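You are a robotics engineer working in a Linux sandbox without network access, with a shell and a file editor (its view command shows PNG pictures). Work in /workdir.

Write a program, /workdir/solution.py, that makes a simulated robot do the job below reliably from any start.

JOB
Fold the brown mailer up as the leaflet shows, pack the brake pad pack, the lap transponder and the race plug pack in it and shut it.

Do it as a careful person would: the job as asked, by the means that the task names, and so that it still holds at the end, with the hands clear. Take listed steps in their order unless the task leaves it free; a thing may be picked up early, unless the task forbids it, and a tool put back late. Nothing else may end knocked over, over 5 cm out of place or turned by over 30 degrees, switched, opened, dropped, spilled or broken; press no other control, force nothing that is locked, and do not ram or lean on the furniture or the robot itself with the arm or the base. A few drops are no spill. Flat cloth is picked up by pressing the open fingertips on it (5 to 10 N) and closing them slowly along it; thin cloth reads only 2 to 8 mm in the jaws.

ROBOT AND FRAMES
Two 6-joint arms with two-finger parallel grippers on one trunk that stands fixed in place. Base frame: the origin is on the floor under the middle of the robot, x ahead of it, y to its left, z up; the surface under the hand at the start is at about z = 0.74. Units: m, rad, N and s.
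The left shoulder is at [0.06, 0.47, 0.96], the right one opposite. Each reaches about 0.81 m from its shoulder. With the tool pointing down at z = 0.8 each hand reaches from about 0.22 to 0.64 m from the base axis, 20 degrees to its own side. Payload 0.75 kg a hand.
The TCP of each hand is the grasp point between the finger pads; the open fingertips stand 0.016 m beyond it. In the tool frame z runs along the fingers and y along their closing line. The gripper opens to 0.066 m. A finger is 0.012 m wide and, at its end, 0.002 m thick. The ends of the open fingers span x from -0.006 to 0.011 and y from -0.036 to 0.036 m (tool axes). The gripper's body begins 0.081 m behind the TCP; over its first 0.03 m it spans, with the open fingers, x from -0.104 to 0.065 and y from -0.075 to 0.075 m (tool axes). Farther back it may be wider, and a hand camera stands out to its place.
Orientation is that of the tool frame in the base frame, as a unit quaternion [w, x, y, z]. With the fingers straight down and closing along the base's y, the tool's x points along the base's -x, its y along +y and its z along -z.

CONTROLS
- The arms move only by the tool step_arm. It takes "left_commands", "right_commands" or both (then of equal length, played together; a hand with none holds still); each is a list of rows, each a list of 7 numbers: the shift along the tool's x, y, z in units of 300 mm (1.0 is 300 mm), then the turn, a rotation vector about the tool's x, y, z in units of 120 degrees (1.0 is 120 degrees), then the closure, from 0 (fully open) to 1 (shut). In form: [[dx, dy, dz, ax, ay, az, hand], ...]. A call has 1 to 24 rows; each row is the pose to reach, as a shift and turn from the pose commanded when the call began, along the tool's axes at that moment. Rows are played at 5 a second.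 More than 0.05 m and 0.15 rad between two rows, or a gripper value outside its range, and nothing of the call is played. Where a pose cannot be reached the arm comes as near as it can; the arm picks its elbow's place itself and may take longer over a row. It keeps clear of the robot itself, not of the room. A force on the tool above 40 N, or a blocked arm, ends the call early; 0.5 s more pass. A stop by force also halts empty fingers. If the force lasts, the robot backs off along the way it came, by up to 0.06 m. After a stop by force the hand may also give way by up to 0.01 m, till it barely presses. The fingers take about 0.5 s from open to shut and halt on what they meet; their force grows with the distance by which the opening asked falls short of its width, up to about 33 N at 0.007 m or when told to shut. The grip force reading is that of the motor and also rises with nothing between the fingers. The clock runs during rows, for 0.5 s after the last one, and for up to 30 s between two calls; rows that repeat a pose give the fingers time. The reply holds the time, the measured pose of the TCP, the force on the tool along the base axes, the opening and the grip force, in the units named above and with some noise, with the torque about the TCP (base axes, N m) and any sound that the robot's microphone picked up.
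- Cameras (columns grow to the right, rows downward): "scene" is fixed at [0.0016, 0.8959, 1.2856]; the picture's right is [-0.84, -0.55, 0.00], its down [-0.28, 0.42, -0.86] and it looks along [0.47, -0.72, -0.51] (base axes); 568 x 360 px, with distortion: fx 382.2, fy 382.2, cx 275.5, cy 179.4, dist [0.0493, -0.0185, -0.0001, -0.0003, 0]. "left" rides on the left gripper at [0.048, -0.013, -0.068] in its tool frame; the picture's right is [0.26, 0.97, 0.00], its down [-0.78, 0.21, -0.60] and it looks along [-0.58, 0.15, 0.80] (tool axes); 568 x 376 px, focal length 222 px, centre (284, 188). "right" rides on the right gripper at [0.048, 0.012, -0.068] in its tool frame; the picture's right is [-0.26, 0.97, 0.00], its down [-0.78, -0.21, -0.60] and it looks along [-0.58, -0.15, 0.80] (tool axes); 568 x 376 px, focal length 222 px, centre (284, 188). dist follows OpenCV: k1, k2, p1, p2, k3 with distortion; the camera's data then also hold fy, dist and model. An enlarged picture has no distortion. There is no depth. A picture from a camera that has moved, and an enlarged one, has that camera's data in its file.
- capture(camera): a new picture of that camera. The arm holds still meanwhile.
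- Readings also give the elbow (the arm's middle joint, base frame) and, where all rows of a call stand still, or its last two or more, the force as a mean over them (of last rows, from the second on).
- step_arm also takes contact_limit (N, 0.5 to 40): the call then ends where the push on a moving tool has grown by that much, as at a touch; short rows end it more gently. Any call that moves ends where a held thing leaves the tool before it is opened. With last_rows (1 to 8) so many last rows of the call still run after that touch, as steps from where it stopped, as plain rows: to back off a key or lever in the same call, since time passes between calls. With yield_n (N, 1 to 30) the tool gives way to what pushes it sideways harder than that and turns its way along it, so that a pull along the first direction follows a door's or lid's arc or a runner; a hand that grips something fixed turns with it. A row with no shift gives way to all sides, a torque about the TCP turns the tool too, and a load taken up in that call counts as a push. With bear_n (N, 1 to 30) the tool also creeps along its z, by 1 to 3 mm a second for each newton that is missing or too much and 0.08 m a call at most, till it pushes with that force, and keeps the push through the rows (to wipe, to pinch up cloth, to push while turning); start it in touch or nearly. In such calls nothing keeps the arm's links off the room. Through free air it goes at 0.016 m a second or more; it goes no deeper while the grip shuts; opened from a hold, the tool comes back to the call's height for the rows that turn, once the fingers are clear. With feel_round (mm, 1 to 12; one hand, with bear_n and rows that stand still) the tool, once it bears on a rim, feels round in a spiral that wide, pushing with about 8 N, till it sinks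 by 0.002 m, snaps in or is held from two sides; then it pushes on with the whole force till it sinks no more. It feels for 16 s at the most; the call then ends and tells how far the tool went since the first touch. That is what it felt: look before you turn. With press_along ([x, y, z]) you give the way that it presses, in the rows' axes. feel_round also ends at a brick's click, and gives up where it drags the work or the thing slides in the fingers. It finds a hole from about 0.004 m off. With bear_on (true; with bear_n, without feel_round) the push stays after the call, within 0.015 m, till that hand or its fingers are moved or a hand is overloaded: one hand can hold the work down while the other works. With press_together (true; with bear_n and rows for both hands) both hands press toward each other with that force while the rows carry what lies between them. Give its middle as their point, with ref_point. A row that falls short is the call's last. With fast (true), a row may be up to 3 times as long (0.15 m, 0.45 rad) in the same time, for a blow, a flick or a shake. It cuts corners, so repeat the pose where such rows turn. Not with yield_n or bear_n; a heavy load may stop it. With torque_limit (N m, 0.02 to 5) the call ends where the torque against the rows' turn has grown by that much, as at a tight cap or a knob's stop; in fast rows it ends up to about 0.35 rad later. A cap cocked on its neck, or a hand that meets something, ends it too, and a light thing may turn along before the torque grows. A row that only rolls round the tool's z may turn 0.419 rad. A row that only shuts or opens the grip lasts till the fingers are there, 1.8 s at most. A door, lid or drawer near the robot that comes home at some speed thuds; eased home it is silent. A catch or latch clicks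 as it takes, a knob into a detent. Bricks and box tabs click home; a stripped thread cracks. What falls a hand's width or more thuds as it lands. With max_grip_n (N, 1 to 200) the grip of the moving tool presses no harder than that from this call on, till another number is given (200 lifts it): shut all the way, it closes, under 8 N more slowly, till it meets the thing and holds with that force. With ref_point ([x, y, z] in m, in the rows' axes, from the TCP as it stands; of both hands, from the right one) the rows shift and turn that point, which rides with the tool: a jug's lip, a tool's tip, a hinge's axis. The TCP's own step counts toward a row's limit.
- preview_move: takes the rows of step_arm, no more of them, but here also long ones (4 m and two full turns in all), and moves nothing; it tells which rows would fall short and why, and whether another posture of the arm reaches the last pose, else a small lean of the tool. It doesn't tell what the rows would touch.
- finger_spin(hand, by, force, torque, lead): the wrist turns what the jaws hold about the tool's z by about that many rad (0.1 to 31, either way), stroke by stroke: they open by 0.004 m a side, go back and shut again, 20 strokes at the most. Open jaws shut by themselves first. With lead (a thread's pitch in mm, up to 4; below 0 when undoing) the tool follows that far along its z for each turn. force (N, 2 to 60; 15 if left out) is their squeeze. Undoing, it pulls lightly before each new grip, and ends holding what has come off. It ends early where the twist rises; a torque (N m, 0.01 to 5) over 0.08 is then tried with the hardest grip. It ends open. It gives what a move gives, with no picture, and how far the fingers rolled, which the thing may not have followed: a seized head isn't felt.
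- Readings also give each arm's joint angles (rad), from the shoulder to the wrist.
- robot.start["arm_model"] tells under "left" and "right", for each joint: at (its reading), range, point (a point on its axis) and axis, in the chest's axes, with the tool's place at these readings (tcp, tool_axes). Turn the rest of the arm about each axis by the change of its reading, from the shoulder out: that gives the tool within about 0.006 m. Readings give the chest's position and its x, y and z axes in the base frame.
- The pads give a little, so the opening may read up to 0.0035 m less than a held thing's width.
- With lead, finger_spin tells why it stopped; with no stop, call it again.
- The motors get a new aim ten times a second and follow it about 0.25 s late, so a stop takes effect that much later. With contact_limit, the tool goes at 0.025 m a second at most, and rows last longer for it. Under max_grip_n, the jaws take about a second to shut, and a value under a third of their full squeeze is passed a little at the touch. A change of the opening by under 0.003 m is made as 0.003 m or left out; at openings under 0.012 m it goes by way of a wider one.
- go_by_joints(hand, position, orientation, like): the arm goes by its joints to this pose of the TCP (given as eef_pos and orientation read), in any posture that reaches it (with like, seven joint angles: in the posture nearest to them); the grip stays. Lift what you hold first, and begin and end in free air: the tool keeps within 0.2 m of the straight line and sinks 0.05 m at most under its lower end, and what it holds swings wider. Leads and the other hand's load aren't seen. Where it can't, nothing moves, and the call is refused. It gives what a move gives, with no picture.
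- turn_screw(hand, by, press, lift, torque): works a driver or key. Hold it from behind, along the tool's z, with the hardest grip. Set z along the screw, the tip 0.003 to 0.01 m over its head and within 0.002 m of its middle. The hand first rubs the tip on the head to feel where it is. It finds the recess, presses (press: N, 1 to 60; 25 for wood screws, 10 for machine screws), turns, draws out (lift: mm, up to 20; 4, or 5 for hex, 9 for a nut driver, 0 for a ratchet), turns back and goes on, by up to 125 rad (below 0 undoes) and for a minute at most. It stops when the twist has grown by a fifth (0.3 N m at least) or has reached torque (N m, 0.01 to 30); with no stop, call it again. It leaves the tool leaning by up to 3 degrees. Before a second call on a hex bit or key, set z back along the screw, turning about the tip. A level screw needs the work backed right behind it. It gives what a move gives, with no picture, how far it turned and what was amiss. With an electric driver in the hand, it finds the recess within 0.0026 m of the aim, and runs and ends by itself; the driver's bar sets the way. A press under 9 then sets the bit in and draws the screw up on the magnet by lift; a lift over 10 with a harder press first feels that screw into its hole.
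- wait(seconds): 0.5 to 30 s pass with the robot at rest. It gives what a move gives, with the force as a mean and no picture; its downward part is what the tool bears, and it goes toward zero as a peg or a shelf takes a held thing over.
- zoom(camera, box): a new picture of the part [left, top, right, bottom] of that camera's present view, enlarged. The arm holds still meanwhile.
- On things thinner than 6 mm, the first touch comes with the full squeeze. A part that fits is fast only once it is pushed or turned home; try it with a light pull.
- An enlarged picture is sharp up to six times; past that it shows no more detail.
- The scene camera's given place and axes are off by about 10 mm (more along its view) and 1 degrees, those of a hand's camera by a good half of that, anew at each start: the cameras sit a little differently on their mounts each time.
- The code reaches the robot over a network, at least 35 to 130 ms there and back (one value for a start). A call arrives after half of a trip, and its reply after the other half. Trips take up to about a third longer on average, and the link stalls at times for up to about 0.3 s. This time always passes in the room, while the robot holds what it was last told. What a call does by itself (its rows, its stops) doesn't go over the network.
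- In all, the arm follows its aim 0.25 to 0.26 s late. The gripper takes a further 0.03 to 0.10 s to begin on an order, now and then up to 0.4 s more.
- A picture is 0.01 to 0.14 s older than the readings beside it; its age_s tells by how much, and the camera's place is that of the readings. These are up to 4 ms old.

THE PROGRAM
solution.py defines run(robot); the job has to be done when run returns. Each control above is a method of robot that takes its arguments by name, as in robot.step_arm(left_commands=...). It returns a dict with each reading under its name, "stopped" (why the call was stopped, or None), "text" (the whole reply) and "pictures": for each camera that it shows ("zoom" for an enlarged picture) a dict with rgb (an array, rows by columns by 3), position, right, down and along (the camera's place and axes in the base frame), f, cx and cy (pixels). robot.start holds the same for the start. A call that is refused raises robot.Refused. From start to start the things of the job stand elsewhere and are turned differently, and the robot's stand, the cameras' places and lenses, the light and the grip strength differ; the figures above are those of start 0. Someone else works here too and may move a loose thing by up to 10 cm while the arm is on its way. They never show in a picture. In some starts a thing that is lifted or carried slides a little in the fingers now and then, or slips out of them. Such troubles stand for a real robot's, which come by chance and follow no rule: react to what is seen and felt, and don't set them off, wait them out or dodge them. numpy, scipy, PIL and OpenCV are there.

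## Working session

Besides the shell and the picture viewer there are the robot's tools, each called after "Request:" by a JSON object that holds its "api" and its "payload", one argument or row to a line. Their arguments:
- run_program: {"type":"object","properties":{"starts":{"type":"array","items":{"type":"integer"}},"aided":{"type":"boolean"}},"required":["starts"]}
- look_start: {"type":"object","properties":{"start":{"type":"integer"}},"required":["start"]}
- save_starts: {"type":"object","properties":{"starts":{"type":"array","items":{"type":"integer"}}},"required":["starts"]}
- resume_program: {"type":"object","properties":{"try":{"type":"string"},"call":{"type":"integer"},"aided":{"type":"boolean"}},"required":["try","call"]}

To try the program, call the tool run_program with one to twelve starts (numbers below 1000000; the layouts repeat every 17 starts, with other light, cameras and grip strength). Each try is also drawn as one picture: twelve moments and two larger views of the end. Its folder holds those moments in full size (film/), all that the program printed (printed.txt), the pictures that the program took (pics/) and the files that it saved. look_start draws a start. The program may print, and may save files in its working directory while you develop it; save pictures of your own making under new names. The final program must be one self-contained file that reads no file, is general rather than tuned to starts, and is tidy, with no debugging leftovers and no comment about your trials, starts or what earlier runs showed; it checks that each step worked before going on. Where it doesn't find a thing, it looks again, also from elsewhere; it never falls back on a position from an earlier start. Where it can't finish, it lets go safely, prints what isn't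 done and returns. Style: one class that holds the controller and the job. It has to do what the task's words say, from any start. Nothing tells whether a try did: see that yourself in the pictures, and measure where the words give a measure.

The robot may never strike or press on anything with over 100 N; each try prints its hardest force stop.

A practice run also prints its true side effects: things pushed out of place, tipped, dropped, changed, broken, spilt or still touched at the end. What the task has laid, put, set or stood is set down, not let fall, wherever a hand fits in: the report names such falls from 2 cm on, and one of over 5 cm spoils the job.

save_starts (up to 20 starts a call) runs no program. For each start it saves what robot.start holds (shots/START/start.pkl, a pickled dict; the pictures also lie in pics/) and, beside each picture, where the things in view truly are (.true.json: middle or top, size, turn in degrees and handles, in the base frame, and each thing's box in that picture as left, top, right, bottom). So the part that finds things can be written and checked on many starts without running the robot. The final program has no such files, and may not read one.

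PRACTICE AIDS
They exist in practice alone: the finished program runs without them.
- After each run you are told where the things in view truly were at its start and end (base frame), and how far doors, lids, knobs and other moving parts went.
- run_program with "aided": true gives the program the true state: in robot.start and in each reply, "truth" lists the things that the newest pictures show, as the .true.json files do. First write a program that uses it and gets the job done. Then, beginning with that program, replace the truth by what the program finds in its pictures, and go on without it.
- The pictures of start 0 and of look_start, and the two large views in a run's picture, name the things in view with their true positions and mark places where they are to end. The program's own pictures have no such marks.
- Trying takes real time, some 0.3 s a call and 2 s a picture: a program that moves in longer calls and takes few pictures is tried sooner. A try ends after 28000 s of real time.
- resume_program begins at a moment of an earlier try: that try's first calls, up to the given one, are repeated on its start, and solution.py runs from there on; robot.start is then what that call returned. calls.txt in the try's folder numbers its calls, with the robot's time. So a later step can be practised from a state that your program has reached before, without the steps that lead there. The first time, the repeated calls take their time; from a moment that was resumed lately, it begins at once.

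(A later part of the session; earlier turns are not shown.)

Request:
{"api": "run_program", "payload": {
  "starts": [700009,700010,700013,700014,700015,700017,700018,700019,700020,700022,700024,700025]
}}

```text
start 700009: the program ran to its end; ended at 923 s after 507 calls; force stops 0; side effects: none; picture: runs/085_start700009/film.png
truly, at the start (base frame, m): brown mailer middle [0.483, 0.195, 0.741], turned 33.0 degrees; brake pad pack middle [0.308, 0.513, 0.748], turned 66.0 degrees; brown mailer inside top [0.481, 0.198, 0.743], turned 33.0 degrees; lap transponder middle [0.477, -0.118, 0.749], turned -170.0 degrees; race plug pack middle [0.519, -0.265, 0.751], turned 111.0 degrees; brown mailer lid middle [0.394, 0.334, 0.741], turned to -0.0 degrees (shut 90.0, open 0.0); brown mailer tuck flap middle [0.351, 0.4, 0.741], turned to -0.0 degrees (shut 90.0, open 0.0); brown mailer left lid wing middle [0.311, 0.281, 0.741], turned to 0.0 degrees (shut 90.0, open 0.0); brown mailer back wall middle [0.438, 0.265, 0.741], turned to -0.0 degrees (shut 90.0, open 0.0); brown mailer right lid wing middle [0.476, 0.388, 0.741], turned to 0.0 degrees (shut 90.0, open 0.0); brown mailer left back ear middle [0.347, 0.205, 0.741], turned to 0.0 degrees (shut 90.0, open 0.0); brown mailer right back ear middle [0.53, 0.323, 0.741], turned to 0.0 degrees (shut 90.0, open 0.0); brown mailer left outer wall middle [0.384, 0.131, 0.741], turned to -0.0 degrees (shut 90.0, open 0.0); brown mailer right outer wall middle [0.582, 0.259, 0.741], turned to -0.0 degrees (shut 90.0, open 0.0); brown mailer left wall top middle [0.356, 0.113, 0.741], turned to 0.0 degrees (shut 90.0, open 0.0); brown mailer left inner wall middle [0.329, 0.096, 0.741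], turned to 0.0 degrees (shut 90.0, open 0.0)
truly, at the end (base frame, m): brown mailer middle [0.382, 0.0, 0.741], turned -89.0 degrees; brown mailer left wall top middle [0.381, 0.085, 0.801], turned to 81.5 degrees (shut 90.0, open 0.0); brown mailer right wall top middle [0.383, -0.085, 0.801], turned to 81.0 degrees (shut 90.0, open 0.0); brown mailer left outer wall middle [0.381, 0.089, 0.771], turned to 89.6 degrees (shut 90.0, open 0.0); brown mailer left lid wing middle [0.382, 0.077, 0.777], turned to 91.3 degrees (shut 90.0, open 0.0); brown mailer left inner wall middle [0.381, 0.081, 0.773], turned to 97.8 degrees (shut 90.0, open 0.0); brown mailer right outer wall middle [0.383, -0.088, 0.771], turned to 89.6 degrees (shut 90.0, open 0.0); brown mailer right inner wall middle [0.383, -0.081, 0.773], turned to 98.2 degrees (shut 90.0, open 0.0); brown mailer right lid wing middle [0.384, -0.076, 0.777], turned to 92.3 degrees (shut 90.0, open 0.0); brown mailer lid middle [0.383, 0.0, 0.798], turned to 91.2 degrees (shut 90.0, open 0.0); brown mailer front wall middle [0.328, 0.0, 0.771], turned to 89.3 degrees (shut 90.0, open 0.0); brown mailer tuck flap middle [0.331, 0.0, 0.77], turned to 88.4 degrees (shut 90.0, open 0.0); brown mailer back wall middle [0.436, 0.001, 0.771], turned to 91.1 degrees (shut 90.0, open 0.0)
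truly, parts that move: brown mailer lid turns from 90 (shut) to 0 (open) degrees: -0 at the start, -8.3 to 91.2 on the way, 91.2 at the end; brown mailer tuck flap turns from 90 (shut) to 0 (open) degrees: -0 at the start, -1.1 to 111.9 on the way, 88.4 at the end; brown mailer left lid wing turns from 90 (shut) to 0 (open) degrees: 0 at the start, 0 to 154.8 on the way, 91.3 at the end; brown mailer back wall turns from 90 (shut) to 0 (open) degrees: -0 at the start, -0 to 148.4 on the way, 91.1 at the end; brown mailer right lid wing turns from 90 (shut) to 0 (open) degrees: 0 at the start, -0.4 to 156.5 on the way, 92.3 at the end; brown mailer left back ear turns from 90 (shut) to 0 (open) degrees: 0 at the start, -28.1 to 157.9 on the way, 89.5 at the end; brown mailer right back ear turns from 90 (shut) to 0 (open) degrees: 0 at the start, -28.1 to 159 on the way, 89.5 at the end; brown mailer left outer wall turns from 90 (shut) to 0 (open) degrees: -0 at the start, -0 to 90.4 on the way, 89.6 at the end
The mailer is folded, packed and shut.

start 700010: the program ran to its end; ended at 875 s after 476 calls; force stops 0; side effects: none; picture: runs/085_start700010/film.png
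truly, at the start (base frame, m): brown mailer middle [0.445, -0.124, 0.741], turned -134.0 degrees; brake pad pack middle [0.475, 0.143, 0.748], turned 172.0 degrees; brown mailer inside top [0.448, -0.127, 0.743], turned -134.0 degrees; lap transponder middle [0.487, -0.464, 0.749], turned -38.0 degrees; race plug pack middle [0.364, -0.411, 0.751], turned 45.0 degrees; brown mailer front wall middle [0.384, -0.067, 0.741], turned to 0.0 degrees (shut 90.0, open 0.0); brown mailer right front ear middle [0.31, -0.146, 0.741], turned to -0.0 degrees (shut 90.0, open 0.0); brown mailer left front ear middle [0.46, 0.011, 0.741], turned to -0.0 degrees (shut 90.0, open 0.0); brown mailer right lid wing middle [0.497, -0.31, 0.741], turned to 0.0 degrees (shut 90.0, open 0.0); brown mailer right outer wall middle [0.363, -0.21, 0.741], turned to -0.0 degrees (shut 90.0, open 0.0); brown mailer right back ear middle [0.429, -0.26, 0.741], turned to 0.0 degrees (shut 90.0, open 0.0); brown mailer right wall top middle [0.341, -0.234, 0.741], turned to 0.0 degrees (shut 90.0, open 0.0); brown mailer right inner wall middle [0.318, -0.257, 0.741], turned to 0.0 degrees (shut 90.0, open 0.0); brown mailer left outer wall middle [0.526, -0.039, 0.741], turned to -0.0 degrees (shut 90.0, open 0.0); brown mailer left wall top middle [0.549, -0.015, 0.741], turned to 0.0 degrees (shut 90.0, open 0.0); brown mailer back wall middle [0.505, -0.182, 0.741], turned to -0.0 degrees (shut 90.0, open 0.0)
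truly, at the end (base frame, m): brown mailer middle [0.38, 0.001, 0.741], turned -88.0 degrees; brown mailer left wall top middle [0.377, 0.086, 0.801], turned to 81.1 degrees (shut 90.0, open 0.0); brown mailer right wall top middle [0.384, -0.085, 0.801], turned to 80.8 degrees (shut 90.0, open 0.0); brown mailer left outer wall middle [0.377, 0.089, 0.771], turned to 89.6 degrees (shut 90.0, open 0.0); brown mailer left inner wall middle [0.377, 0.082, 0.773], turned to 98.1 degrees (shut 90.0, open 0.0); brown mailer right outer wall middle [0.384, -0.088, 0.771], turned to 89.6 degrees (shut 90.0, open 0.0); brown mailer right inner wall middle [0.384, -0.081, 0.773], turned to 98.4 degrees (shut 90.0, open 0.0); brown mailer lid middle [0.381, 0.001, 0.798], turned to 91.3 degrees (shut 90.0, open 0.0); brown mailer front wall middle [0.326, -0.002, 0.771], turned to 89.3 degrees (shut 90.0, open 0.0); brown mailer tuck flap middle [0.329, -0.002, 0.77], turned to 88.2 degrees (shut 90.0, open 0.0); brown mailer back wall middle [0.434, 0.003, 0.771], turned to 91.1 degrees (shut 90.0, open 0.0)
truly, parts that move: brown mailer front wall turns from 90 (shut) to 0 (open) degrees: 0 at the start, 0 to 149.5 on the way, 89.3 at the end; brown mailer right front ear turns from 90 (shut) to 0 (open) degrees: -0 at the start, -38.9 to 161.1 on the way, 89.5 at the end; brown mailer left front ear turns from 90 (shut) to 0 (open) degrees: -0 at the start, -38.9 to 158.5 on the way, 89.5 at the end; brown mailer right lid wing turns from 90 (shut) to 0 (open) degrees: 0 at the start, -0.9 to 155.4 on the way, 91.7 at the end; brown mailer right outer wall turns from 90 (shut) to 0 (open) degrees: -0 at the start, -0 to 90.5 on the way, 89.6 at the end; brown mailer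 right back ear turns from 90 (shut) to 0 (open) degrees: 0 at the start, -28.3 to 159 on the way, 89.5 at the end; brown mailer right wall top turns from 90 (shut) to 0 (open) degrees: 0 at the start, -0.4 to 98.5 on the way, 80.8 at the end; brown mailer right inner wall turns from 90 (shut) to 0 (open) degrees: 0 at the start, 0 to 102.1 on the way, 98.4 at the end
The mailer is folded, packed and shut.

start 700013: the program ran to its end; ended at 943 s after 500 calls; force stops 0; side effects: none; picture: runs/085_start700013/film.png
truly, at the start (base frame, m): brown mailer middle [0.316, 0.035, 0.741], turned -87.0 degrees; brake pad pack middle [0.317, 0.391, 0.748], turned -108.0 degrees; brown mailer inside top [0.32, 0.035, 0.743], turned -87.0 degrees; lap transponder middle [0.344, -0.242, 0.749], turned 98.0 degrees; race plug pack middle [0.48, -0.172, 0.751], turned 52.0 degrees; brown mailer right wall top middle [0.323, -0.116, 0.741], turned to 0.0 degrees (shut 90.0, open 0.0); brown mailer right outer wall middle [0.322, -0.083, 0.741], turned to -0.0 degrees (shut 90.0, open 0.0); brown mailer right inner wall middle [0.325, -0.148, 0.741], turned to 0.0 degrees (shut 90.0, open 0.0); brown mailer right back ear middle [0.403, -0.07, 0.741], turned to 0.0 degrees (shut 90.0, open 0.0); brown mailer right front ear middle [0.239, -0.078, 0.741], turned to -0.0 degrees (shut 90.0, open 0.0); brown mailer right lid wing middle [0.487, -0.056, 0.741], turned to 0.0 degrees (shut 90.0, open 0.0); brown mailer back wall middle [0.4, 0.038, 0.741], turned to -0.0 degrees (shut 90.0, open 0.0); brown mailer front wall middle [0.233, 0.031, 0.741], turned to 0.0 degrees (shut 90.0, open 0.0); brown mailer lid middle [0.481, 0.042, 0.741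], turned to -0.0 degrees (shut 90.0, open 0.0); brown mailer left outer wall middle [0.311, 0.152, 0.741], turned to -0.0 degrees (shut 90.0, open 0.0); brown mailer left wall top middle [0.309, 0.185, 0.741], turned to 0.0 degrees (shut 90.0, open 0.0)
truly, at the end (base frame, m): brown mailer middle [0.379, -0.002, 0.741], turned -87.0 degrees; brown mailer left wall top middle [0.374, 0.083, 0.801], turned to 81.6 degrees (shut 90.0, open 0.0); brown mailer right wall top middle [0.384, -0.087, 0.801], turned to 80.8 degrees (shut 90.0, open 0.0); brown mailer left outer wall middle [0.374, 0.086, 0.771], turned to 89.6 degrees (shut 90.0, open 0.0); brown mailer left lid wing middle [0.376, 0.075, 0.777], turned to 90.2 degrees (shut 90.0, open 0.0); brown mailer left inner wall middle [0.375, 0.079, 0.773], turned to 97.6 degrees (shut 90.0, open 0.0); brown mailer right outer wall middle [0.384, -0.09, 0.771], turned to 89.6 degrees (shut 90.0, open 0.0); brown mailer right inner wall middle [0.384, -0.083, 0.773], turned to 98.4 degrees (shut 90.0, open 0.0); brown mailer right lid wing middle [0.384, -0.078, 0.777], turned to 93.0 degrees (shut 90.0, open 0.0); brown mailer lid middle [0.38, -0.002, 0.798], turned to 91.1 degrees (shut 90.0, open 0.0); brown mailer front wall middle [0.325, -0.005, 0.771], turned to 89.2 degrees (shut 90.0, open 0.0); brown mailer tuck flap middle [0.328, -0.005, 0.77], turned to 88.5 degrees (shut 90.0, open 0.0); brown mailer back wall middle [0.433, 0.001, 0.771], turned to 91.2 degrees (shut 90.0, open 0.0); mailer leaflet middle [0.725, -0.112, 0.873], turned -103.0 degrees
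truly, parts that move: brown mailer right wall top turns from 90 (shut) to 0 (open) degrees: 0 at the start, -0.5 to 98.2 on the way, 80.8 at the end; brown mailer right outer wall turns from 90 (shut) to 0 (open) degrees: -0 at the start, -0.1 to 90.4 on the way, 89.6 at the end; brown mailer right inner wall turns from 90 (shut) to 0 (open) degrees: 0 at the start, 0 to 107.3 on the way, 98.4 at the end; brown mailer right back ear turns from 90 (shut) to 0 (open) degrees: 0 at the start, -30.9 to 158.7 on the way, 89.5 at the end; brown mailer right front ear turns from 90 (shut) to 0 (open) degrees: -0 at the start, -38.3 to 160.2 on the way, 89.5 at the end; brown mailer right lid wing turns from 90 (shut) to 0 (open) degrees: 0 at the start, 0 to 157.4 on the way, 93 at the end; brown mailer back wall turns from 90 (shut) to 0 (open) degrees: -0 at the start, -0 to 149.1 on the way, 91.2 at the end; brown mailer front wall turns from 90 (shut) to 0 (open) degrees: 0 at the start, 0 to 149.4 on the way, 89.2 at the end
The mailer is folded, packed and shut.

start 700014: the program ran to its end; ended at 815 s after 449 calls; force stops 0; side effects: none; picture: runs/085_start700014/film.png
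truly, at the start (base frame, m): brown mailer middle [0.361, 0.004, 0.741], turned -90.0 degrees; brake pad pack middle [0.497, 0.306, 0.748], turned 74.0 degrees; brown mailer inside top [0.365, 0.004, 0.743], turned -90.0 degrees; lap transponder middle [0.56, -0.348, 0.749], turned 84.0 degrees; race plug pack middle [0.412, -0.36, 0.751], turned 53.0 degrees; brown mailer right inner wall middle [0.36, -0.179, 0.741], turned to 0.0 degrees (shut 90.0, open 0.0); brown mailer left outer wall middle [0.362, 0.122, 0.741], turned to -0.0 degrees (shut 90.0, open 0.0); brown mailer right wall top middle [0.36, -0.147, 0.741], turned to 0.0 degrees (shut 90.0, open 0.0); brown mailer left wall top middle [0.363, 0.155, 0.741], turned to 0.0 degrees (shut 90.0, open 0.0); brown mailer left front ear middle [0.28, 0.113, 0.741], turned to -0.0 degrees (shut 90.0, open 0.0); brown mailer right outer wall middle [0.361, -0.114, 0.741], turned to -0.0 degrees (shut 90.0, open 0.0); brown mailer left inner wall middle [0.363, 0.187, 0.741], turned to 0.0 degrees (shut 90.0, open 0.0); brown mailer left back ear middle [0.444, 0.112, 0.741], turned to 0.0 degrees (shut 90.0, open 0.0); brown mailer front wall middle [0.278, 0.005, 0.741], turned to 0.0 degrees (shut 90.0, open 0.0); brown mailer right front ear middle [0.279, -0.104, 0.741], turned to -0.0 degrees (shut 90.0, open 0.0); brown mailer right back ear middle [0.443, -0.105, 0.741], turned to 0.0 degrees (shut 90.0, open 0.0)
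truly, at the end (base frame, m): brown mailer middle [0.384, 0.001, 0.741], turned -88.0 degrees; brown mailer left wall top middle [0.381, 0.086, 0.801], turned to 81.3 degrees (shut 90.0, open 0.0); brown mailer right wall top middle [0.388, -0.084, 0.801], turned to 81.2 degrees (shut 90.0, open 0.0); brown mailer left outer wall middle [0.381, 0.089, 0.771], turned to 89.6 degrees (shut 90.0, open 0.0); brown mailer left inner wall middle [0.381, 0.082, 0.773], turned to 97.9 degrees (shut 90.0, open 0.0); brown mailer right outer wall middle [0.388, -0.088, 0.771], turned to 89.6 degrees (shut 90.0, open 0.0); brown mailer right inner wall middle [0.387, -0.08, 0.773], turned to 98.0 degrees (shut 90.0, open 0.0); brown mailer right lid wing middle [0.388, -0.076, 0.777], turned to 90.9 degrees (shut 90.0, open 0.0); brown mailer lid middle [0.385, 0.001, 0.798], turned to 91.5 degrees (shut 90.0, open 0.0); brown mailer front wall middle [0.33, -0.001, 0.771], turned to 89.4 degrees (shut 90.0, open 0.0); brown mailer tuck flap middle [0.333, -0.001, 0.77], turned to 88.0 degrees (shut 90.0, open 0.0); brown mailer back wall middle [0.438, 0.003, 0.771], turned to 91.0 degrees (shut 90.0, open 0.0)
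truly, parts that move: brown mailer right inner wall turns from 90 (shut) to 0 (open) degrees: 0 at the start, 0 to 100.5 on the way, 98 at the end; brown mailer left outer wall turns from 90 (shut) to 0 (open) degrees: -0 at the start, -0 to 90.5 on the way, 89.6 at the end; brown mailer right wall top turns from 90 (shut) to 0 (open) degrees: 0 at the start, -0.4 to 98.5 on the way, 81.2 at the end; brown mailer left wall top turns from 90 (shut) to 0 (open) degrees: 0 at the start, -0.4 to 99 on the way, 81.3 at the end; brown mailer left front ear turns from 90 (shut) to 0 (open) degrees: -0 at the start, -32.8 to 158.9 on the way, 89.8 at the end; brown mailer right outer wall turns from 90 (shut) to 0 (open) degrees: -0 at the start, -0 to 90.4 on the way, 89.6 at the end; brown mailer left inner wall turns from 90 (shut) to 0 (open) degrees: 0 at the start, 0 to 103.8 on the way, 97.9 at the end; brown mailer left back ear turns from 90 (shut) to 0 (open) degrees: 0 at the start, -28.8 to 162.1 on the way, 89.7 at the end
The mailer is folded, packed and shut.

start 700015: the program ran to its end; ended at 865 s after 457 calls; force stops 0; side effects: none; picture: runs/085_start700015/film.png
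truly, at the start (base frame, m): brown mailer middle [0.357, -0.155, 0.741], turned -86.0 degrees; brake pad pack middle [0.359, 0.324, 0.748], turned 158.0 degrees; brown mailer inside top [0.361, -0.155, 0.743], turned -86.0 degrees; lap transponder middle [0.557, -0.371, 0.749], turned 133.0 degrees; race plug pack middle [0.671, -0.309, 0.751], turned 116.0 degrees; brown mailer left front ear middle [0.268, -0.052, 0.741], turned to -0.0 degrees (shut 90.0, open 0.0); brown mailer left wall top middle [0.347, -0.005, 0.741], turned to 0.0 degrees (shut 90.0, open 0.0); brown mailer left inner wall middle [0.345, 0.027, 0.741], turned to 0.0 degrees (shut 90.0, open 0.0); brown mailer left outer wall middle [0.349, -0.038, 0.741], turned to -0.0 degrees (shut 90.0, open 0.0); brown mailer left back ear middle [0.432, -0.042, 0.741], turned to 0.0 degrees (shut 90.0, open 0.0); brown mailer front wall middle [0.274, -0.161, 0.741], turned to -0.0 degrees (shut 90.0, open 0.0); brown mailer back wall middle [0.44, -0.15, 0.741], turned to -0.0 degrees (shut 90.0, open 0.0); brown mailer left lid wing middle [0.516, -0.046, 0.741], turned to 0.0 degrees (shut 90.0, open 0.0); brown mailer right inner wall middle [0.368, -0.338, 0.741], turned to 0.0 degrees (shut 90.0, open 0.0); brown mailer right wall top middle [0.366, -0.306, 0.741], turned to 0.0 degrees (shut 90.0, open 0.0); brown mailer right outer wall middle [0.364, -0.273, 0.741], turned to -0.0 degrees (shut 90.0, open 0.0)
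truly, at the end (base frame, m): brown mailer middle [0.38, -0.001, 0.741], turned -90.0 degrees; brown mailer left wall top middle [0.38, 0.084, 0.801], turned to 80.5 degrees (shut 90.0, open 0.0); brown mailer right wall top middle [0.38, -0.086, 0.801], turned to 80.6 degrees (shut 90.0, open 0.0); brown mailer left outer wall middle [0.38, 0.088, 0.771], turned to 89.6 degrees (shut 90.0, open 0.0); brown mailer left inner wall middle [0.38, 0.081, 0.773], turned to 98.7 degrees (shut 90.0, open 0.0); brown mailer right outer wall middle [0.38, -0.089, 0.771], turned to 89.6 degrees (shut 90.0, open 0.0); brown mailer right inner wall middle [0.38, -0.082, 0.773], turned to 98.6 degrees (shut 90.0, open 0.0); brown mailer lid middle [0.381, -0.001, 0.798], turned to 91.3 degrees (shut 90.0, open 0.0); brown mailer front wall middle [0.326, -0.001, 0.771], turned to 89.3 degrees (shut 90.0, open 0.0); brown mailer back wall middle [0.434, -0.001, 0.771], turned to 91.1 degrees (shut 90.0, open 0.0)
truly, parts that move: brown mailer left front ear turns from 90 (shut) to 0 (open) degrees: -0 at the start, -36.3 to 158.8 on the way, 89.8 at the end; brown mailer left wall top turns from 90 (shut) to 0 (open) degrees: 0 at the start, -0.4 to 98 on the way, 80.5 at the end; brown mailer left inner wall turns from 90 (shut) to 0 (open) degrees: 0 at the start, 0 to 104.8 on the way, 98.7 at the end; brown mailer left outer wall turns from 90 (shut) to 0 (open) degrees: -0 at the start, -0 to 90.4 on the way, 89.6 at the end; brown mailer left back ear turns from 90 (shut) to 0 (open) degrees: 0 at the start, -25.9 to 159.4 on the way, 89.9 at the end; brown mailer front wall turns from 90 (shut) to 0 (open) degrees: -0 at the start, -0 to 148.9 on the way, 89.3 at the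 end; brown mailer back wall turns from 90 (shut) to 0 (open) degrees: -0 at the start, -0 to 147.3 on the way, 91.1 at the end; brown mailer left lid wing turns from 90 (shut) to 0 (open) degrees: 0 at the start, 0 to 157.1 on the way, 92.6 at the end
The mailer is folded, packed and shut.

start 700017: the program ran to its end; ended at 181 s after 130 calls; force stops 0; side effects: none; picture: runs/085_start700017/film.png
truly, at the start (base frame, m): brown mailer middle [0.371, -0.079, 0.741], turned -109.0 degrees; brake pad pack middle [0.504, 0.258, 0.748], turned -168.0 degrees; brown mailer inside top [0.374, -0.08, 0.743], turned -109.0 degrees; lap transponder middle [0.604, -0.308, 0.749], turned -151.0 degrees; race plug pack middle [0.42, -0.351, 0.751], turned 123.0 degrees; brown mailer left front ear middle [0.329, 0.051, 0.741], turned to -0.0 degrees (shut 90.0, open 0.0); brown mailer left outer wall middle [0.409, 0.033, 0.741], turned to -0.0 degrees (shut 90.0, open 0.0); brown mailer left wall top middle [0.42, 0.064, 0.741], turned to 0.0 degrees (shut 90.0, open 0.0); brown mailer front wall middle [0.292, -0.051, 0.741], turned to 0.0 degrees (shut 90.0, open 0.0); brown mailer left inner wall middle [0.431, 0.094, 0.741], turned to 0.0 degrees (shut 90.0, open 0.0); brown mailer left back ear middle [0.484, -0.003, 0.741], turned to 0.0 degrees (shut 90.0, open 0.0); brown mailer right lid wing middle [0.495, -0.226, 0.741], turned to 0.0 degrees (shut 90.0, open 0.0); brown mailer back wall middle [0.45, -0.106, 0.741], turned to -0.0 degrees (shut 90.0, open 0.0); brown mailer right back ear middle [0.412, -0.208, 0.741], turned to 0.0 degrees (shut 90.0, open 0.0); brown mailer right inner wall middle [0.31, -0.252, 0.741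], turned to 0.0 degrees (shut 90.0, open 0.0); brown mailer right wall top middle [0.321, -0.221, 0.741], turned to 0.0 degrees (shut 90.0, open 0.0)
truly, at the end (base frame, m): brown mailer middle [0.388, -0.005, 0.742], turned -91.0 degrees; brake pad pack middle [0.515, 0.296, 0.748], turned -168.0 degrees; brown mailer inside top [0.392, -0.005, 0.743], turned -91.0 degrees; lap transponder middle [0.604, -0.308, 0.749], turned -151.0 degrees; race plug pack middle [0.42, -0.351, 0.751], turned 123.0 degrees; brown mailer back wall middle [0.471, -0.007, 0.742], turned to -0.0 degrees (shut 90.0, open 0.0); brown mailer left back ear middle [0.472, 0.102, 0.742], turned to 0.0 degrees (shut 90.0, open 0.0); brown mailer lid middle [0.553, -0.008, 0.742], turned to 0.0 degrees (shut 90.0, open 0.0); brown mailer left lid wing middle [0.555, 0.091, 0.742], turned to 0.0 degrees (shut 90.0, open 0.0); brown mailer left outer wall middle [0.39, 0.113, 0.742], turned to 0.0 degrees (shut 90.0, open 0.0); brown mailer front wall middle [0.305, -0.004, 0.742], turned to 0.0 degrees (shut 90.0, open 0.0); brown mailer right back ear middle [0.468, -0.115, 0.742], turned to 0.0 degrees (shut 90.0, open 0.0); brown mailer left wall top middle [0.39, 0.146, 0.742], turned to -0.1 degrees (shut 90.0, open 0.0); brown mailer tuck flap middle [0.631, -0.009, 0.741], turned to -0.0 degrees (shut 90.0, open 0.0); brown mailer right lid wing middle [0.552, -0.107, 0.742], turned to 0.0 degrees (shut 90.0, open 0.0); brown mailer right front ear middle [0.304, -0.113, 0.742], turned to 0.0 degrees (shut 90.0, open 0.0)
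truly, parts that move: brown mailer left front ear turns from 90 (shut) to 0 (open) degrees: -0 at the start, -0 to -0 on the way, 0 at the end; brown mailer left outer wall turns from 90 (shut) to 0 (open) degrees: -0 at the start, -0 to -0 on the way, 0 at the end; brown mailer left wall top turns from 90 (shut) to 0 (open) degrees: 0 at the start, -0.1 to 0 on the way, -0.1 at the end; brown mailer front wall turns from 90 (shut) to 0 (open) degrees: 0 at the start, 0 to 0 on the way, 0 at the end; brown mailer left inner wall turns from 90 (shut) to 0 (open) degrees: 0 at the start, 0 to 0.1 on the way, 0.1 at the end; brown mailer left back ear turns from 90 (shut) to 0 (open) degrees: 0 at the start, 0 to 0 on the way, 0 at the end; brown mailer right lid wing turns from 90 (shut) to 0 (open) degrees: 0 at the start, 0 to 0 on the way, 0 at the end; brown mailer back wall turns from 90 (shut) to 0 (open) degrees: -0 at the start, -0 to -0 on the way, -0 at the end
Stopped: the front edge did not come up. Not done: the front and back walls; the ears; the side walls; packing the brake pad pack; packing the lap transponder; packing the race plug pack; the lid's wings; shutting the lid.

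start 700018: the program ran to its end; ended at 876 s after 469 calls; force stops 0; side effects: none; picture: runs/085_start700018/film.png
truly, at the start (base frame, m): brown mailer middle [0.289, -0.092, 0.741], turned -91.0 degrees; brake pad pack middle [0.464, 0.287, 0.748], turned 44.0 degrees; brown mailer inside top [0.293, -0.092, 0.743], turned -91.0 degrees; lap transponder middle [0.386, -0.411, 0.749], turned -176.0 degrees; race plug pack middle [0.273, -0.49, 0.751], turned -62.0 degrees; brown mailer left outer wall middle [0.291, 0.026, 0.741], turned to -0.0 degrees (shut 90.0, open 0.0); brown mailer left wall top middle [0.292, 0.059, 0.741], turned to 0.0 degrees (shut 90.0, open 0.0); brown mailer left front ear middle [0.209, 0.018, 0.741], turned to -0.0 degrees (shut 90.0, open 0.0); brown mailer left back ear middle [0.373, 0.016, 0.741], turned to 0.0 degrees (shut 90.0, open 0.0); brown mailer front wall middle [0.206, -0.09, 0.741], turned to -0.0 degrees (shut 90.0, open 0.0); brown mailer back wall middle [0.373, -0.093, 0.741], turned to -0.0 degrees (shut 90.0, open 0.0); brown mailer left inner wall middle [0.293, 0.091, 0.741], turned to 0.0 degrees (shut 90.0, open 0.0); brown mailer left lid wing middle [0.457, 0.004, 0.741], turned to 0.0 degrees (shut 90.0, open 0.0); brown mailer lid middle [0.455, -0.094, 0.741], turned to -0.0 degrees (shut 90.0, open 0.0); brown mailer right outer wall middle [0.287, -0.21, 0.741], turned to -0.0 degrees (shut 90.0, open 0.0); brown mailer right front ear middle [0.205, -0.199, 0.741], turned to -0.0 degrees (shut 90.0, open 0.0)
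truly, at the end (base frame, m): brown mailer middle [0.375, 0.002, 0.741], turned -89.0 degrees; brown mailer left wall top middle [0.373, 0.087, 0.801], turned to 81.1 degrees (shut 90.0, open 0.0); brown mailer right wall top middle [0.377, -0.083, 0.801], turned to 80.8 degrees (shut 90.0, open 0.0); brown mailer left outer wall middle [0.373, 0.091, 0.771], turned to 89.6 degrees (shut 90.0, open 0.0); brown mailer right outer wall middle [0.377, -0.086, 0.771], turned to 89.6 degrees (shut 90.0, open 0.0); brown mailer left inner wall middle [0.373, 0.084, 0.773], turned to 98.1 degrees (shut 90.0, open 0.0); brown mailer left lid wing middle [0.374, 0.079, 0.777], turned to 92.0 degrees (shut 90.0, open 0.0); brown mailer right lid wing middle [0.378, -0.075, 0.777], turned to 89.0 degrees (shut 90.0, open 0.0); brown mailer right inner wall middle [0.377, -0.079, 0.773], turned to 98.5 degrees (shut 90.0, open 0.0); brown mailer lid middle [0.376, 0.002, 0.798], turned to 91.5 degrees (shut 90.0, open 0.0); brown mailer front wall middle [0.321, 0.001, 0.771], turned to 89.5 degrees (shut 90.0, open 0.0); brown mailer tuck flap middle [0.324, 0.001, 0.77], turned to 88.0 degrees (shut 90.0, open 0.0); brown mailer back wall middle [0.428, 0.003, 0.771], turned to 90.9 degrees (shut 90.0, open 0.0)
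truly, parts that move: brown mailer left outer wall turns from 90 (shut) to 0 (open) degrees: -0 at the start, -0 to 90.4 on the way, 89.6 at the end; brown mailer left wall top turns from 90 (shut) to 0 (open) degrees: 0 at the start, -0.4 to 98.4 on the way, 81.1 at the end; brown mailer left front ear turns from 90 (shut) to 0 (open) degrees: -0 at the start, -43 to 158.7 on the way, 89.5 at the end; brown mailer left back ear turns from 90 (shut) to 0 (open) degrees: 0 at the start, -27.8 to 158.2 on the way, 89.5 at the end; brown mailer front wall turns from 90 (shut) to 0 (open) degrees: -0 at the start, -0 to 150.5 on the way, 89.5 at the end; brown mailer back wall turns from 90 (shut) to 0 (open) degrees: -0 at the start, -0 to 148.3 on the way, 90.9 at the end; brown mailer left inner wall turns from 90 (shut) to 0 (open) degrees: 0 at the start, 0 to 108.9 on the way, 98.1 at the end; brown mailer left lid wing turns from 90 (shut) to 0 (open) degrees: 0 at the start, 0 to 157.3 on the way, 92 at the end
The mailer is folded, packed and shut.

start 700019: the program ran to its end; ended at 926 s after 515 calls; force stops 0; side effects: none; picture: runs/085_start700019/film.png
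truly, at the start (base frame, m): brown mailer middle [0.313, 0.008, 0.741], turned -106.0 degrees; brake pad pack middle [0.423, 0.289, 0.748], turned 158.0 degrees; brown mailer inside top [0.316, 0.007, 0.743], turned -106.0 degrees; lap transponder middle [0.517, -0.174, 0.749], turned -13.0 degrees; race plug pack middle [0.397, -0.292, 0.751], turned 153.0 degrees; brown mailer left outer wall middle [0.346, 0.122, 0.741], turned to -0.0 degrees (shut 90.0, open 0.0); brown mailer right back ear middle [0.361, -0.119, 0.741], turned to 0.0 degrees (shut 90.0, open 0.0); brown mailer left wall top middle [0.355, 0.153, 0.741], turned to 0.0 degrees (shut 90.0, open 0.0); brown mailer right lid wing middle [0.444, -0.133, 0.741], turned to 0.0 degrees (shut 90.0, open 0.0); brown mailer left back ear middle [0.422, 0.089, 0.741], turned to 0.0 degrees (shut 90.0, open 0.0); brown mailer left front ear middle [0.264, 0.136, 0.741], turned to -0.0 degrees (shut 90.0, open 0.0); brown mailer left inner wall middle [0.364, 0.184, 0.741], turned to 0.0 degrees (shut 90.0, open 0.0); brown mailer right wall top middle [0.27, -0.137, 0.741], turned to 0.0 degrees (shut 90.0, open 0.0); brown mailer right inner wall middle [0.261, -0.167, 0.741], turned to 0.0 degrees (shut 90.0, open 0.0); brown mailer back wall middle [0.393, -0.015, 0.741], turned to -0.0 degrees (shut 90.0, open 0.0); brown mailer right outer wall middle [0.28, -0.105, 0.741], turned to -0.0 degrees (shut 90.0, open 0.0)
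truly, at the end (base frame, m): brown mailer middle [0.372, -0.001, 0.741], turned -90.0 degrees; brown mailer left wall top middle [0.371, 0.084, 0.801], turned to 80.2 degrees (shut 90.0, open 0.0); brown mailer right wall top middle [0.373, -0.086, 0.801], turned to 79.9 degrees (shut 90.0, open 0.0); brown mailer left outer wall middle [0.371, 0.087, 0.771], turned to 89.6 degrees (shut 90.0, open 0.0); brown mailer left inner wall middle [0.372, 0.08, 0.773], turned to 99.0 degrees (shut 90.0, open 0.0); brown mailer right outer wall middle [0.373, -0.09, 0.771], turned to 89.6 degrees (shut 90.0, open 0.0); brown mailer right inner wall middle [0.373, -0.083, 0.773], turned to 99.3 degrees (shut 90.0, open 0.0); brown mailer right lid wing middle [0.374, -0.077, 0.777], turned to 91.9 degrees (shut 90.0, open 0.0); brown mailer lid middle [0.373, -0.001, 0.798], turned to 91.3 degrees (shut 90.0, open 0.0); brown mailer front wall middle [0.318, -0.002, 0.771], turned to 89.3 degrees (shut 90.0, open 0.0); brown mailer tuck flap middle [0.321, -0.002, 0.77], turned to 88.3 degrees (shut 90.0, open 0.0); brown mailer back wall middle [0.426, -0.001, 0.771], turned to 91.0 degrees (shut 90.0, open 0.0); mailer leaflet middle [0.739, -0.04, 0.873], turned -100.0 degrees
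truly, parts that move: brown mailer left outer wall turns from 90 (shut) to 0 (open) degrees: -0 at the start, -0 to 90.5 on the way, 89.6 at the end; brown mailer right back ear turns from 90 (shut) to 0 (open) degrees: 0 at the start, -27.8 to 160.3 on the way, 89.5 at the end; brown mailer left wall top turns from 90 (shut) to 0 (open) degrees: 0 at the start, -0.4 to 98.9 on the way, 80.2 at the end; brown mailer right lid wing turns from 90 (shut) to 0 (open) degrees: 0 at the start, -0.2 to 157 on the way, 91.9 at the end; brown mailer left back ear turns from 90 (shut) to 0 (open) degrees: 0 at the start, -27.8 to 159.5 on the way, 89.5 at the end; brown mailer left front ear turns from 90 (shut) to 0 (open) degrees: -0 at the start, -27.1 to 162.5 on the way, 89.5 at the end; brown mailer left inner wall turns from 90 (shut) to 0 (open) degrees: 0 at the start, 0 to 100.6 on the way, 99 at the end; brown mailer right wall top turns from 90 (shut) to 0 (open) degrees: 0 at the start, -0.4 to 98.1 on the way, 79.9 at the end
The mailer is folded, packed and shut.

start 700020: the program ran to its end; ended at 854 s after 471 calls; force stops 0; side effects: none; picture: runs/085_start700020/film.png
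truly, at the start (base frame, m): brown mailer middle [0.362, 0.023, 0.741], turned -63.0 degrees; brake pad pack middle [0.442, 0.347, 0.748], turned -152.0 degrees; brown mailer inside top [0.366, 0.025, 0.743], turned -63.0 degrees; lap transponder middle [0.511, -0.215, 0.749], turned -81.0 degrees; race plug pack middle [0.331, -0.394, 0.751], turned -152.0 degrees; brown mailer left outer wall middle [0.309, 0.128, 0.741], turned to -0.0 degrees (shut 90.0, open 0.0); brown mailer right inner wall middle [0.445, -0.14, 0.741], turned to 0.0 degrees (shut 90.0, open 0.0); brown mailer left wall top middle [0.294, 0.157, 0.741], turned to 0.0 degrees (shut 90.0, open 0.0); brown mailer left back ear middle [0.386, 0.157, 0.741], turned to 0.0 degrees (shut 90.0, open 0.0); brown mailer right wall top middle [0.431, -0.112, 0.741], turned to 0.0 degrees (shut 90.0, open 0.0); brown mailer left inner wall middle [0.279, 0.186, 0.741], turned to 0.0 degrees (shut 90.0, open 0.0); brown mailer left front ear middle [0.24, 0.083, 0.741], turned to -0.0 degrees (shut 90.0, open 0.0); brown mailer right front ear middle [0.338, -0.111, 0.741], turned to -0.0 degrees (shut 90.0, open 0.0); brown mailer right outer wall middle [0.416, -0.082, 0.741], turned to -0.0 degrees (shut 90.0, open 0.0); brown mailer back wall middle [0.437, 0.061, 0.741], turned to -0.0 degrees (shut 90.0, open 0.0); brown mailer front wall middle [0.288, -0.015, 0.741], turned to 0.0 degrees (shut 90.0, open 0.0)
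truly, at the end (base frame, m): brown mailer middle [0.375, -0.001, 0.741], turned -88.0 degrees; brown mailer left wall top middle [0.372, 0.084, 0.801], turned to 80.2 degrees (shut 90.0, open 0.0); brown mailer right wall top middle [0.378, -0.086, 0.801], turned to 80.5 degrees (shut 90.0, open 0.0); brown mailer left outer wall middle [0.372, 0.088, 0.771], turned to 89.6 degrees (shut 90.0, open 0.0); brown mailer left inner wall middle [0.373, 0.081, 0.773], turned to 99.0 degrees (shut 90.0, open 0.0); brown mailer right outer wall middle [0.379, -0.089, 0.771], turned to 89.6 degrees (shut 90.0, open 0.0); brown mailer right inner wall middle [0.378, -0.082, 0.773], turned to 98.7 degrees (shut 90.0, open 0.0); brown mailer lid middle [0.376, -0.001, 0.798], turned to 91.1 degrees (shut 90.0, open 0.0); brown mailer front wall middle [0.321, -0.003, 0.771], turned to 89.2 degrees (shut 90.0, open 0.0); brown mailer tuck flap middle [0.324, -0.003, 0.77], turned to 88.5 degrees (shut 90.0, open 0.0); brown mailer back wall middle [0.429, 0.001, 0.771], turned to 91.2 degrees (shut 90.0, open 0.0)
truly, parts that move: brown mailer left outer wall turns from 90 (shut) to 0 (open) degrees: -0 at the start, -0 to 90.5 on the way, 89.6 at the end; brown mailer right inner wall turns from 90 (shut) to 0 (open) degrees: 0 at the start, 0 to 103.7 on the way, 98.7 at the end; brown mailer left wall top turns from 90 (shut) to 0 (open) degrees: 0 at the start, -0.4 to 99 on the way, 80.2 at the end; brown mailer left back ear turns from 90 (shut) to 0 (open) degrees: 0 at the start, -28.1 to 159 on the way, 90 at the end; brown mailer right wall top turns from 90 (shut) to 0 (open) degrees: 0 at the start, -0.4 to 97.3 on the way, 80.5 at the end; brown mailer left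 inner wall turns from 90 (shut) to 0 (open) degrees: 0 at the start, 0 to 103.1 on the way, 99 at the end; brown mailer left front ear turns from 90 (shut) to 0 (open) degrees: -0 at the start, -40.7 to 160.4 on the way, 89.9 at the end; brown mailer right front ear turns from 90 (shut) to 0 (open) degrees: -0 at the start, -40.7 to 159.9 on the way, 89.5 at the end
The mailer is folded, packed and shut.

start 700022: the program ran to its end; ended at 896 s after 484 calls; force stops 0; side effects: none; picture: runs/085_start700022/film.png
truly, at the start (base frame, m): brown mailer middle [0.332, -0.048, 0.741], turned -109.0 degrees; brake pad pack middle [0.39, 0.221, 0.748], turned 121.0 degrees; brown mailer inside top [0.336, -0.049, 0.743], turned -109.0 degrees; lap transponder middle [0.36, -0.365, 0.749], turned 113.0 degrees; race plug pack middle [0.387, -0.457, 0.751], turned -20.0 degrees; brown mailer front wall middle [0.253, -0.021, 0.741], turned to 0.0 degrees (shut 90.0, open 0.0); brown mailer left front ear middle [0.289, 0.081, 0.741], turned to -0.0 degrees (shut 90.0, open 0.0); brown mailer left outer wall middle [0.37, 0.064, 0.741], turned to -0.0 degrees (shut 90.0, open 0.0); brown mailer right front ear middle [0.219, -0.125, 0.741], turned to -0.0 degrees (shut 90.0, open 0.0); brown mailer left wall top middle [0.38, 0.095, 0.741], turned to 0.0 degrees (shut 90.0, open 0.0); brown mailer back wall middle [0.411, -0.075, 0.741], turned to -0.0 degrees (shut 90.0, open 0.0); brown mailer right outer wall middle [0.294, -0.16, 0.741], turned to -0.0 degrees (shut 90.0, open 0.0); brown mailer left back ear middle [0.445, 0.029, 0.741], turned to 0.0 degrees (shut 90.0, open 0.0); brown mailer left inner wall middle [0.391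, 0.126, 0.741], turned to 0.0 degrees (shut 90.0, open 0.0); brown mailer right wall top middle [0.284, -0.191, 0.741], turned to 0.0 degrees (shut 90.0, open 0.0); brown mailer right back ear middle [0.375, -0.177, 0.741], turned to 0.0 degrees (shut 90.0, open 0.0)
truly, at the end (base frame, m): brown mailer middle [0.386, -0.005, 0.741], turned -89.0 degrees; brown mailer left wall top middle [0.385, 0.081, 0.801], turned to 80.7 degrees (shut 90.0, open 0.0); brown mailer right wall top middle [0.387, -0.09, 0.801], turned to 80.4 degrees (shut 90.0, open 0.0); brown mailer left outer wall middle [0.385, 0.084, 0.771], turned to 89.6 degrees (shut 90.0, open 0.0); brown mailer right outer wall middle [0.387, -0.093, 0.771], turned to 89.6 degrees (shut 90.0, open 0.0); brown mailer left inner wall middle [0.385, 0.077, 0.773], turned to 98.5 degrees (shut 90.0, open 0.0); brown mailer right inner wall middle [0.387, -0.086, 0.773], turned to 98.8 degrees (shut 90.0, open 0.0); brown mailer lid middle [0.387, -0.005, 0.798], turned to 91.2 degrees (shut 90.0, open 0.0); brown mailer front wall middle [0.332, -0.005, 0.771], turned to 89.2 degrees (shut 90.0, open 0.0); brown mailer tuck flap middle [0.335, -0.005, 0.77], turned to 88.3 degrees (shut 90.0, open 0.0); brown mailer back wall middle [0.44, -0.004, 0.771], turned to 91.2 degrees (shut 90.0, open 0.0); mailer leaflet middle [0.703, -0.182, 0.873], turned -97.0 degrees
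truly, parts that move: brown mailer front wall turns from 90 (shut) to 0 (open) degrees: 0 at the start, 0 to 149.1 on the way, 89.2 at the end; brown mailer left front ear turns from 90 (shut) to 0 (open) degrees: -0 at the start, -37 to 158.7 on the way, 89.5 at the end; brown mailer left outer wall turns from 90 (shut) to 0 (open) degrees: -0 at the start, -0 to 90.4 on the way, 89.6 at the end; brown mailer right front ear turns from 90 (shut) to 0 (open) degrees: -0 at the start, -37 to 159.3 on the way, 89.5 at the end; brown mailer left wall top turns from 90 (shut) to 0 (open) degrees: 0 at the start, -0.5 to 98.7 on the way, 80.7 at the end; brown mailer back wall turns from 90 (shut) to 0 (open) degrees: -0 at the start, -0 to 148.2 on the way, 91.2 at the end; brown mailer right outer wall turns from 90 (shut) to 0 (open) degrees: -0 at the start, -0 to 90.4 on the way, 89.6 at the end; brown mailer left back ear turns from 90 (shut) to 0 (open) degrees: 0 at the start, -27.8 to 159.3 on the way, 89.5 at the end
The mailer is folded, packed and shut.

start 700024: the program ran to its end; ended at 844 s after 460 calls; force stops 0; side effects: none; picture: runs/085_start700024/film.png
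truly, at the start (base frame, m): brown mailer middle [0.415, -0.14, 0.741], turned -20.0 degrees; brake pad pack middle [0.446, 0.355, 0.748], turned -161.0 degrees; brown mailer inside top [0.416, -0.136, 0.743], turned -20.0 degrees; lap transponder middle [0.511, -0.356, 0.749], turned -83.0 degrees; race plug pack middle [0.408, -0.334, 0.751], turned -162.0 degrees; brown mailer left lid wing middle [0.38, 0.05, 0.741], turned to 0.0 degrees (shut 90.0, open 0.0); brown mailer left back ear middle [0.341, -0.025, 0.741], turned to 0.0 degrees (shut 90.0, open 0.0); brown mailer lid middle [0.472, 0.015, 0.741], turned to -0.0 degrees (shut 90.0, open 0.0); brown mailer back wall middle [0.444, -0.061, 0.741], turned to -0.0 degrees (shut 90.0, open 0.0); brown mailer left outer wall middle [0.304, -0.099, 0.741], turned to -0.0 degrees (shut 90.0, open 0.0); brown mailer left wall top middle [0.273, -0.088, 0.741], turned to 0.0 degrees (shut 90.0, open 0.0); brown mailer left inner wall middle [0.243, -0.077, 0.741], turned to 0.0 degrees (shut 90.0, open 0.0); brown mailer tuck flap middle [0.499, 0.089, 0.741], turned to -0.0 degrees (shut 90.0, open 0.0); brown mailer left front ear middle [0.285, -0.179, 0.741], turned to -0.0 degrees (shut 90.0, open 0.0); brown mailer right lid wing middle [0.565, -0.018, 0.741], turned to 0.0 degrees (shut 90.0, open 0.0); brown mailer right back ear middle [0.545, -0.1, 0.741], turned to 0.0 degrees (shut 90.0, open 0.0)
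truly, at the end (base frame, m): brown mailer middle [0.381, 0.001, 0.741], turned -88.0 degrees; brown mailer left wall top middle [0.379, 0.087, 0.801], turned to 81.5 degrees (shut 90.0, open 0.0); brown mailer right wall top middle [0.384, -0.084, 0.801], turned to 81.2 degrees (shut 90.0, open 0.0); brown mailer left outer wall middle [0.379, 0.09, 0.771], turned to 89.6 degrees (shut 90.0, open 0.0); brown mailer left inner wall middle [0.379, 0.083, 0.773], turned to 97.7 degrees (shut 90.0, open 0.0); brown mailer right outer wall middle [0.384, -0.087, 0.771], turned to 89.6 degrees (shut 90.0, open 0.0); brown mailer right inner wall middle [0.384, -0.08, 0.773], turned to 98.1 degrees (shut 90.0, open 0.0); brown mailer right lid wing middle [0.384, -0.074, 0.777], turned to 93.0 degrees (shut 90.0, open 0.0); brown mailer lid middle [0.382, 0.001, 0.798], turned to 91.4 degrees (shut 90.0, open 0.0); brown mailer front wall middle [0.327, 0.0, 0.771], turned to 89.3 degrees (shut 90.0, open 0.0); brown mailer tuck flap middle [0.33, 0.0, 0.77], turned to 88.2 degrees (shut 90.0, open 0.0); brown mailer back wall middle [0.435, 0.003, 0.771], turned to 91.1 degrees (shut 90.0, open 0.0)
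truly, parts that move: brown mailer left lid wing turns from 90 (shut) to 0 (open) degrees: 0 at the start, 0 to 156.2 on the way, 92.2 at the end; brown mailer left back ear turns from 90 (shut) to 0 (open) degrees: 0 at the start, -28 to 160.7 on the way, 90 at the end; brown mailer lid turns from 90 (shut) to 0 (open) degrees: -0 at the start, -7.7 to 91.4 on the way, 91.4 at the end; brown mailer back wall turns from 90 (shut) to 0 (open) degrees: -0 at the start, -0 to 148.4 on the way, 91.1 at the end; brown mailer left outer wall turns from 90 (shut) to 0 (open) degrees: -0 at the start, -0 to 90.4 on the way, 89.6 at the end; brown mailer left wall top turns from 90 (shut) to 0 (open) degrees: 0 at the start, -0.4 to 98.7 on the way, 81.5 at the end; brown mailer left inner wall turns from 90 (shut) to 0 (open) degrees: 0 at the start, 0 to 101.2 on the way, 97.7 at the end; brown mailer tuck flap turns from 90 (shut) to 0 (open) degrees: -0 at the start, -1.9 to 113.1 on the way, 88.2 at the end
The mailer is folded, packed and shut.

start 700025: the program ran to its end; ended at 858 s after 473 calls; force stops 0; side effects: none; picture: runs/085_start700025/film.png
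truly, at the start (base frame, m): brown mailer middle [0.333, 0.03, 0.741], turned -83.0 degrees; brake pad pack middle [0.388, 0.375, 0.748], turned 100.0 degrees; brown mailer inside top [0.337, 0.031, 0.743], turned -83.0 degrees; lap transponder middle [0.509, -0.126, 0.749], turned -85.0 degrees; race plug pack middle [0.438, -0.254, 0.751], turned 17.0 degrees; brown mailer right inner wall middle [0.355, -0.152, 0.741], turned to 0.0 degrees (shut 90.0, open 0.0); brown mailer left outer wall middle [0.319, 0.147, 0.741], turned to -0.0 degrees (shut 90.0, open 0.0); brown mailer right wall top middle [0.351, -0.12, 0.741], turned to 0.0 degrees (shut 90.0, open 0.0); brown mailer left wall top middle [0.315, 0.18, 0.741], turned to 0.0 degrees (shut 90.0, open 0.0); brown mailer right outer wall middle [0.347, -0.087, 0.741], turned to -0.0 degrees (shut 90.0, open 0.0); brown mailer right front ear middle [0.265, -0.087, 0.741], turned to -0.0 degrees (shut 90.0, open 0.0); brown mailer left inner wall middle [0.311, 0.212, 0.741], turned to 0.0 degrees (shut 90.0, open 0.0); brown mailer left back ear middle [0.402, 0.148, 0.741], turned to 0.0 degrees (shut 90.0, open 0.0); brown mailer left front ear middle [0.239, 0.128, 0.741], turned to -0.0 degrees (shut 90.0, open 0.0); brown mailer back wall middle [0.416, 0.04, 0.741], turned to -0.0 degrees (shut 90.0, open 0.0); brown mailer right back ear middle [0.428, -0.068, 0.741], turned to 0.0 degrees (shut 90.0, open 0.0)
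truly, at the end (base frame, m): brown mailer middle [0.384, -0.002, 0.741], turned -90.0 degrees; brown mailer left wall top middle [0.384, 0.083, 0.801], turned to 81.2 degrees (shut 90.0, open 0.0); brown mailer right wall top middle [0.383, -0.087, 0.801], turned to 80.8 degrees (shut 90.0, open 0.0); brown mailer left outer wall middle [0.384, 0.086, 0.771], turned to 89.6 degrees (shut 90.0, open 0.0); brown mailer right outer wall middle [0.383, -0.091, 0.771], turned to 89.6 degrees (shut 90.0, open 0.0); brown mailer left inner wall middle [0.384, 0.079, 0.773], turned to 98.1 degrees (shut 90.0, open 0.0); brown mailer left lid wing middle [0.384, 0.074, 0.777], turned to 92.3 degrees (shut 90.0, open 0.0); brown mailer right lid wing middle [0.384, -0.078, 0.777], turned to 92.3 degrees (shut 90.0, open 0.0); brown mailer right inner wall middle [0.383, -0.084, 0.773], turned to 98.5 degrees (shut 90.0, open 0.0); brown mailer lid middle [0.384, -0.002, 0.799], turned to 90.8 degrees (shut 90.0, open 0.0); brown mailer tuck flap middle [0.332, -0.002, 0.771], turned to 88.8 degrees (shut 90.0, open 0.0); brown mailer front wall middle [0.329, -0.002, 0.771], turned to 89.3 degrees (shut 90.0, open 0.0); brown mailer back wall middle [0.437, -0.002, 0.771], turned to 91.1 degrees (shut 90.0, open 0.0); mailer leaflet middle [0.762, 0.073, 0.873], turned -78.0 degrees
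truly, parts that move: brown mailer right inner wall turns from 90 (shut) to 0 (open) degrees: 0 at the start, 0 to 105.2 on the way, 98.5 at the end; brown mailer left outer wall turns from 90 (shut) to 0 (open) degrees: -0 at the start, -0 to 90.4 on the way, 89.6 at the end; brown mailer right wall top turns from 90 (shut) to 0 (open) degrees: 0 at the start, -0.4 to 98.4 on the way, 80.8 at the end; brown mailer left wall top turns from 90 (shut) to 0 (open) degrees: 0 at the start, -0.4 to 98.2 on the way, 81.2 at the end; brown mailer right outer wall turns from 90 (shut) to 0 (open) degrees: -0 at the start, -0 to 90.4 on the way, 89.6 at the end; brown mailer right front ear turns from 90 (shut) to 0 (open) degrees: -0 at the start, -36.2 to 160.2 on the way, 89.5 at the end; brown mailer left inner wall turns from 90 (shut) to 0 (open) degrees: 0 at the start, 0 to 107.3 on the way, 98.1 at the end; brown mailer left back ear turns from 90 (shut) to 0 (open) degrees: 0 at the start, -28.9 to 158.8 on the way, 89.7 at the end
The mailer is folded, packed and shut.
```

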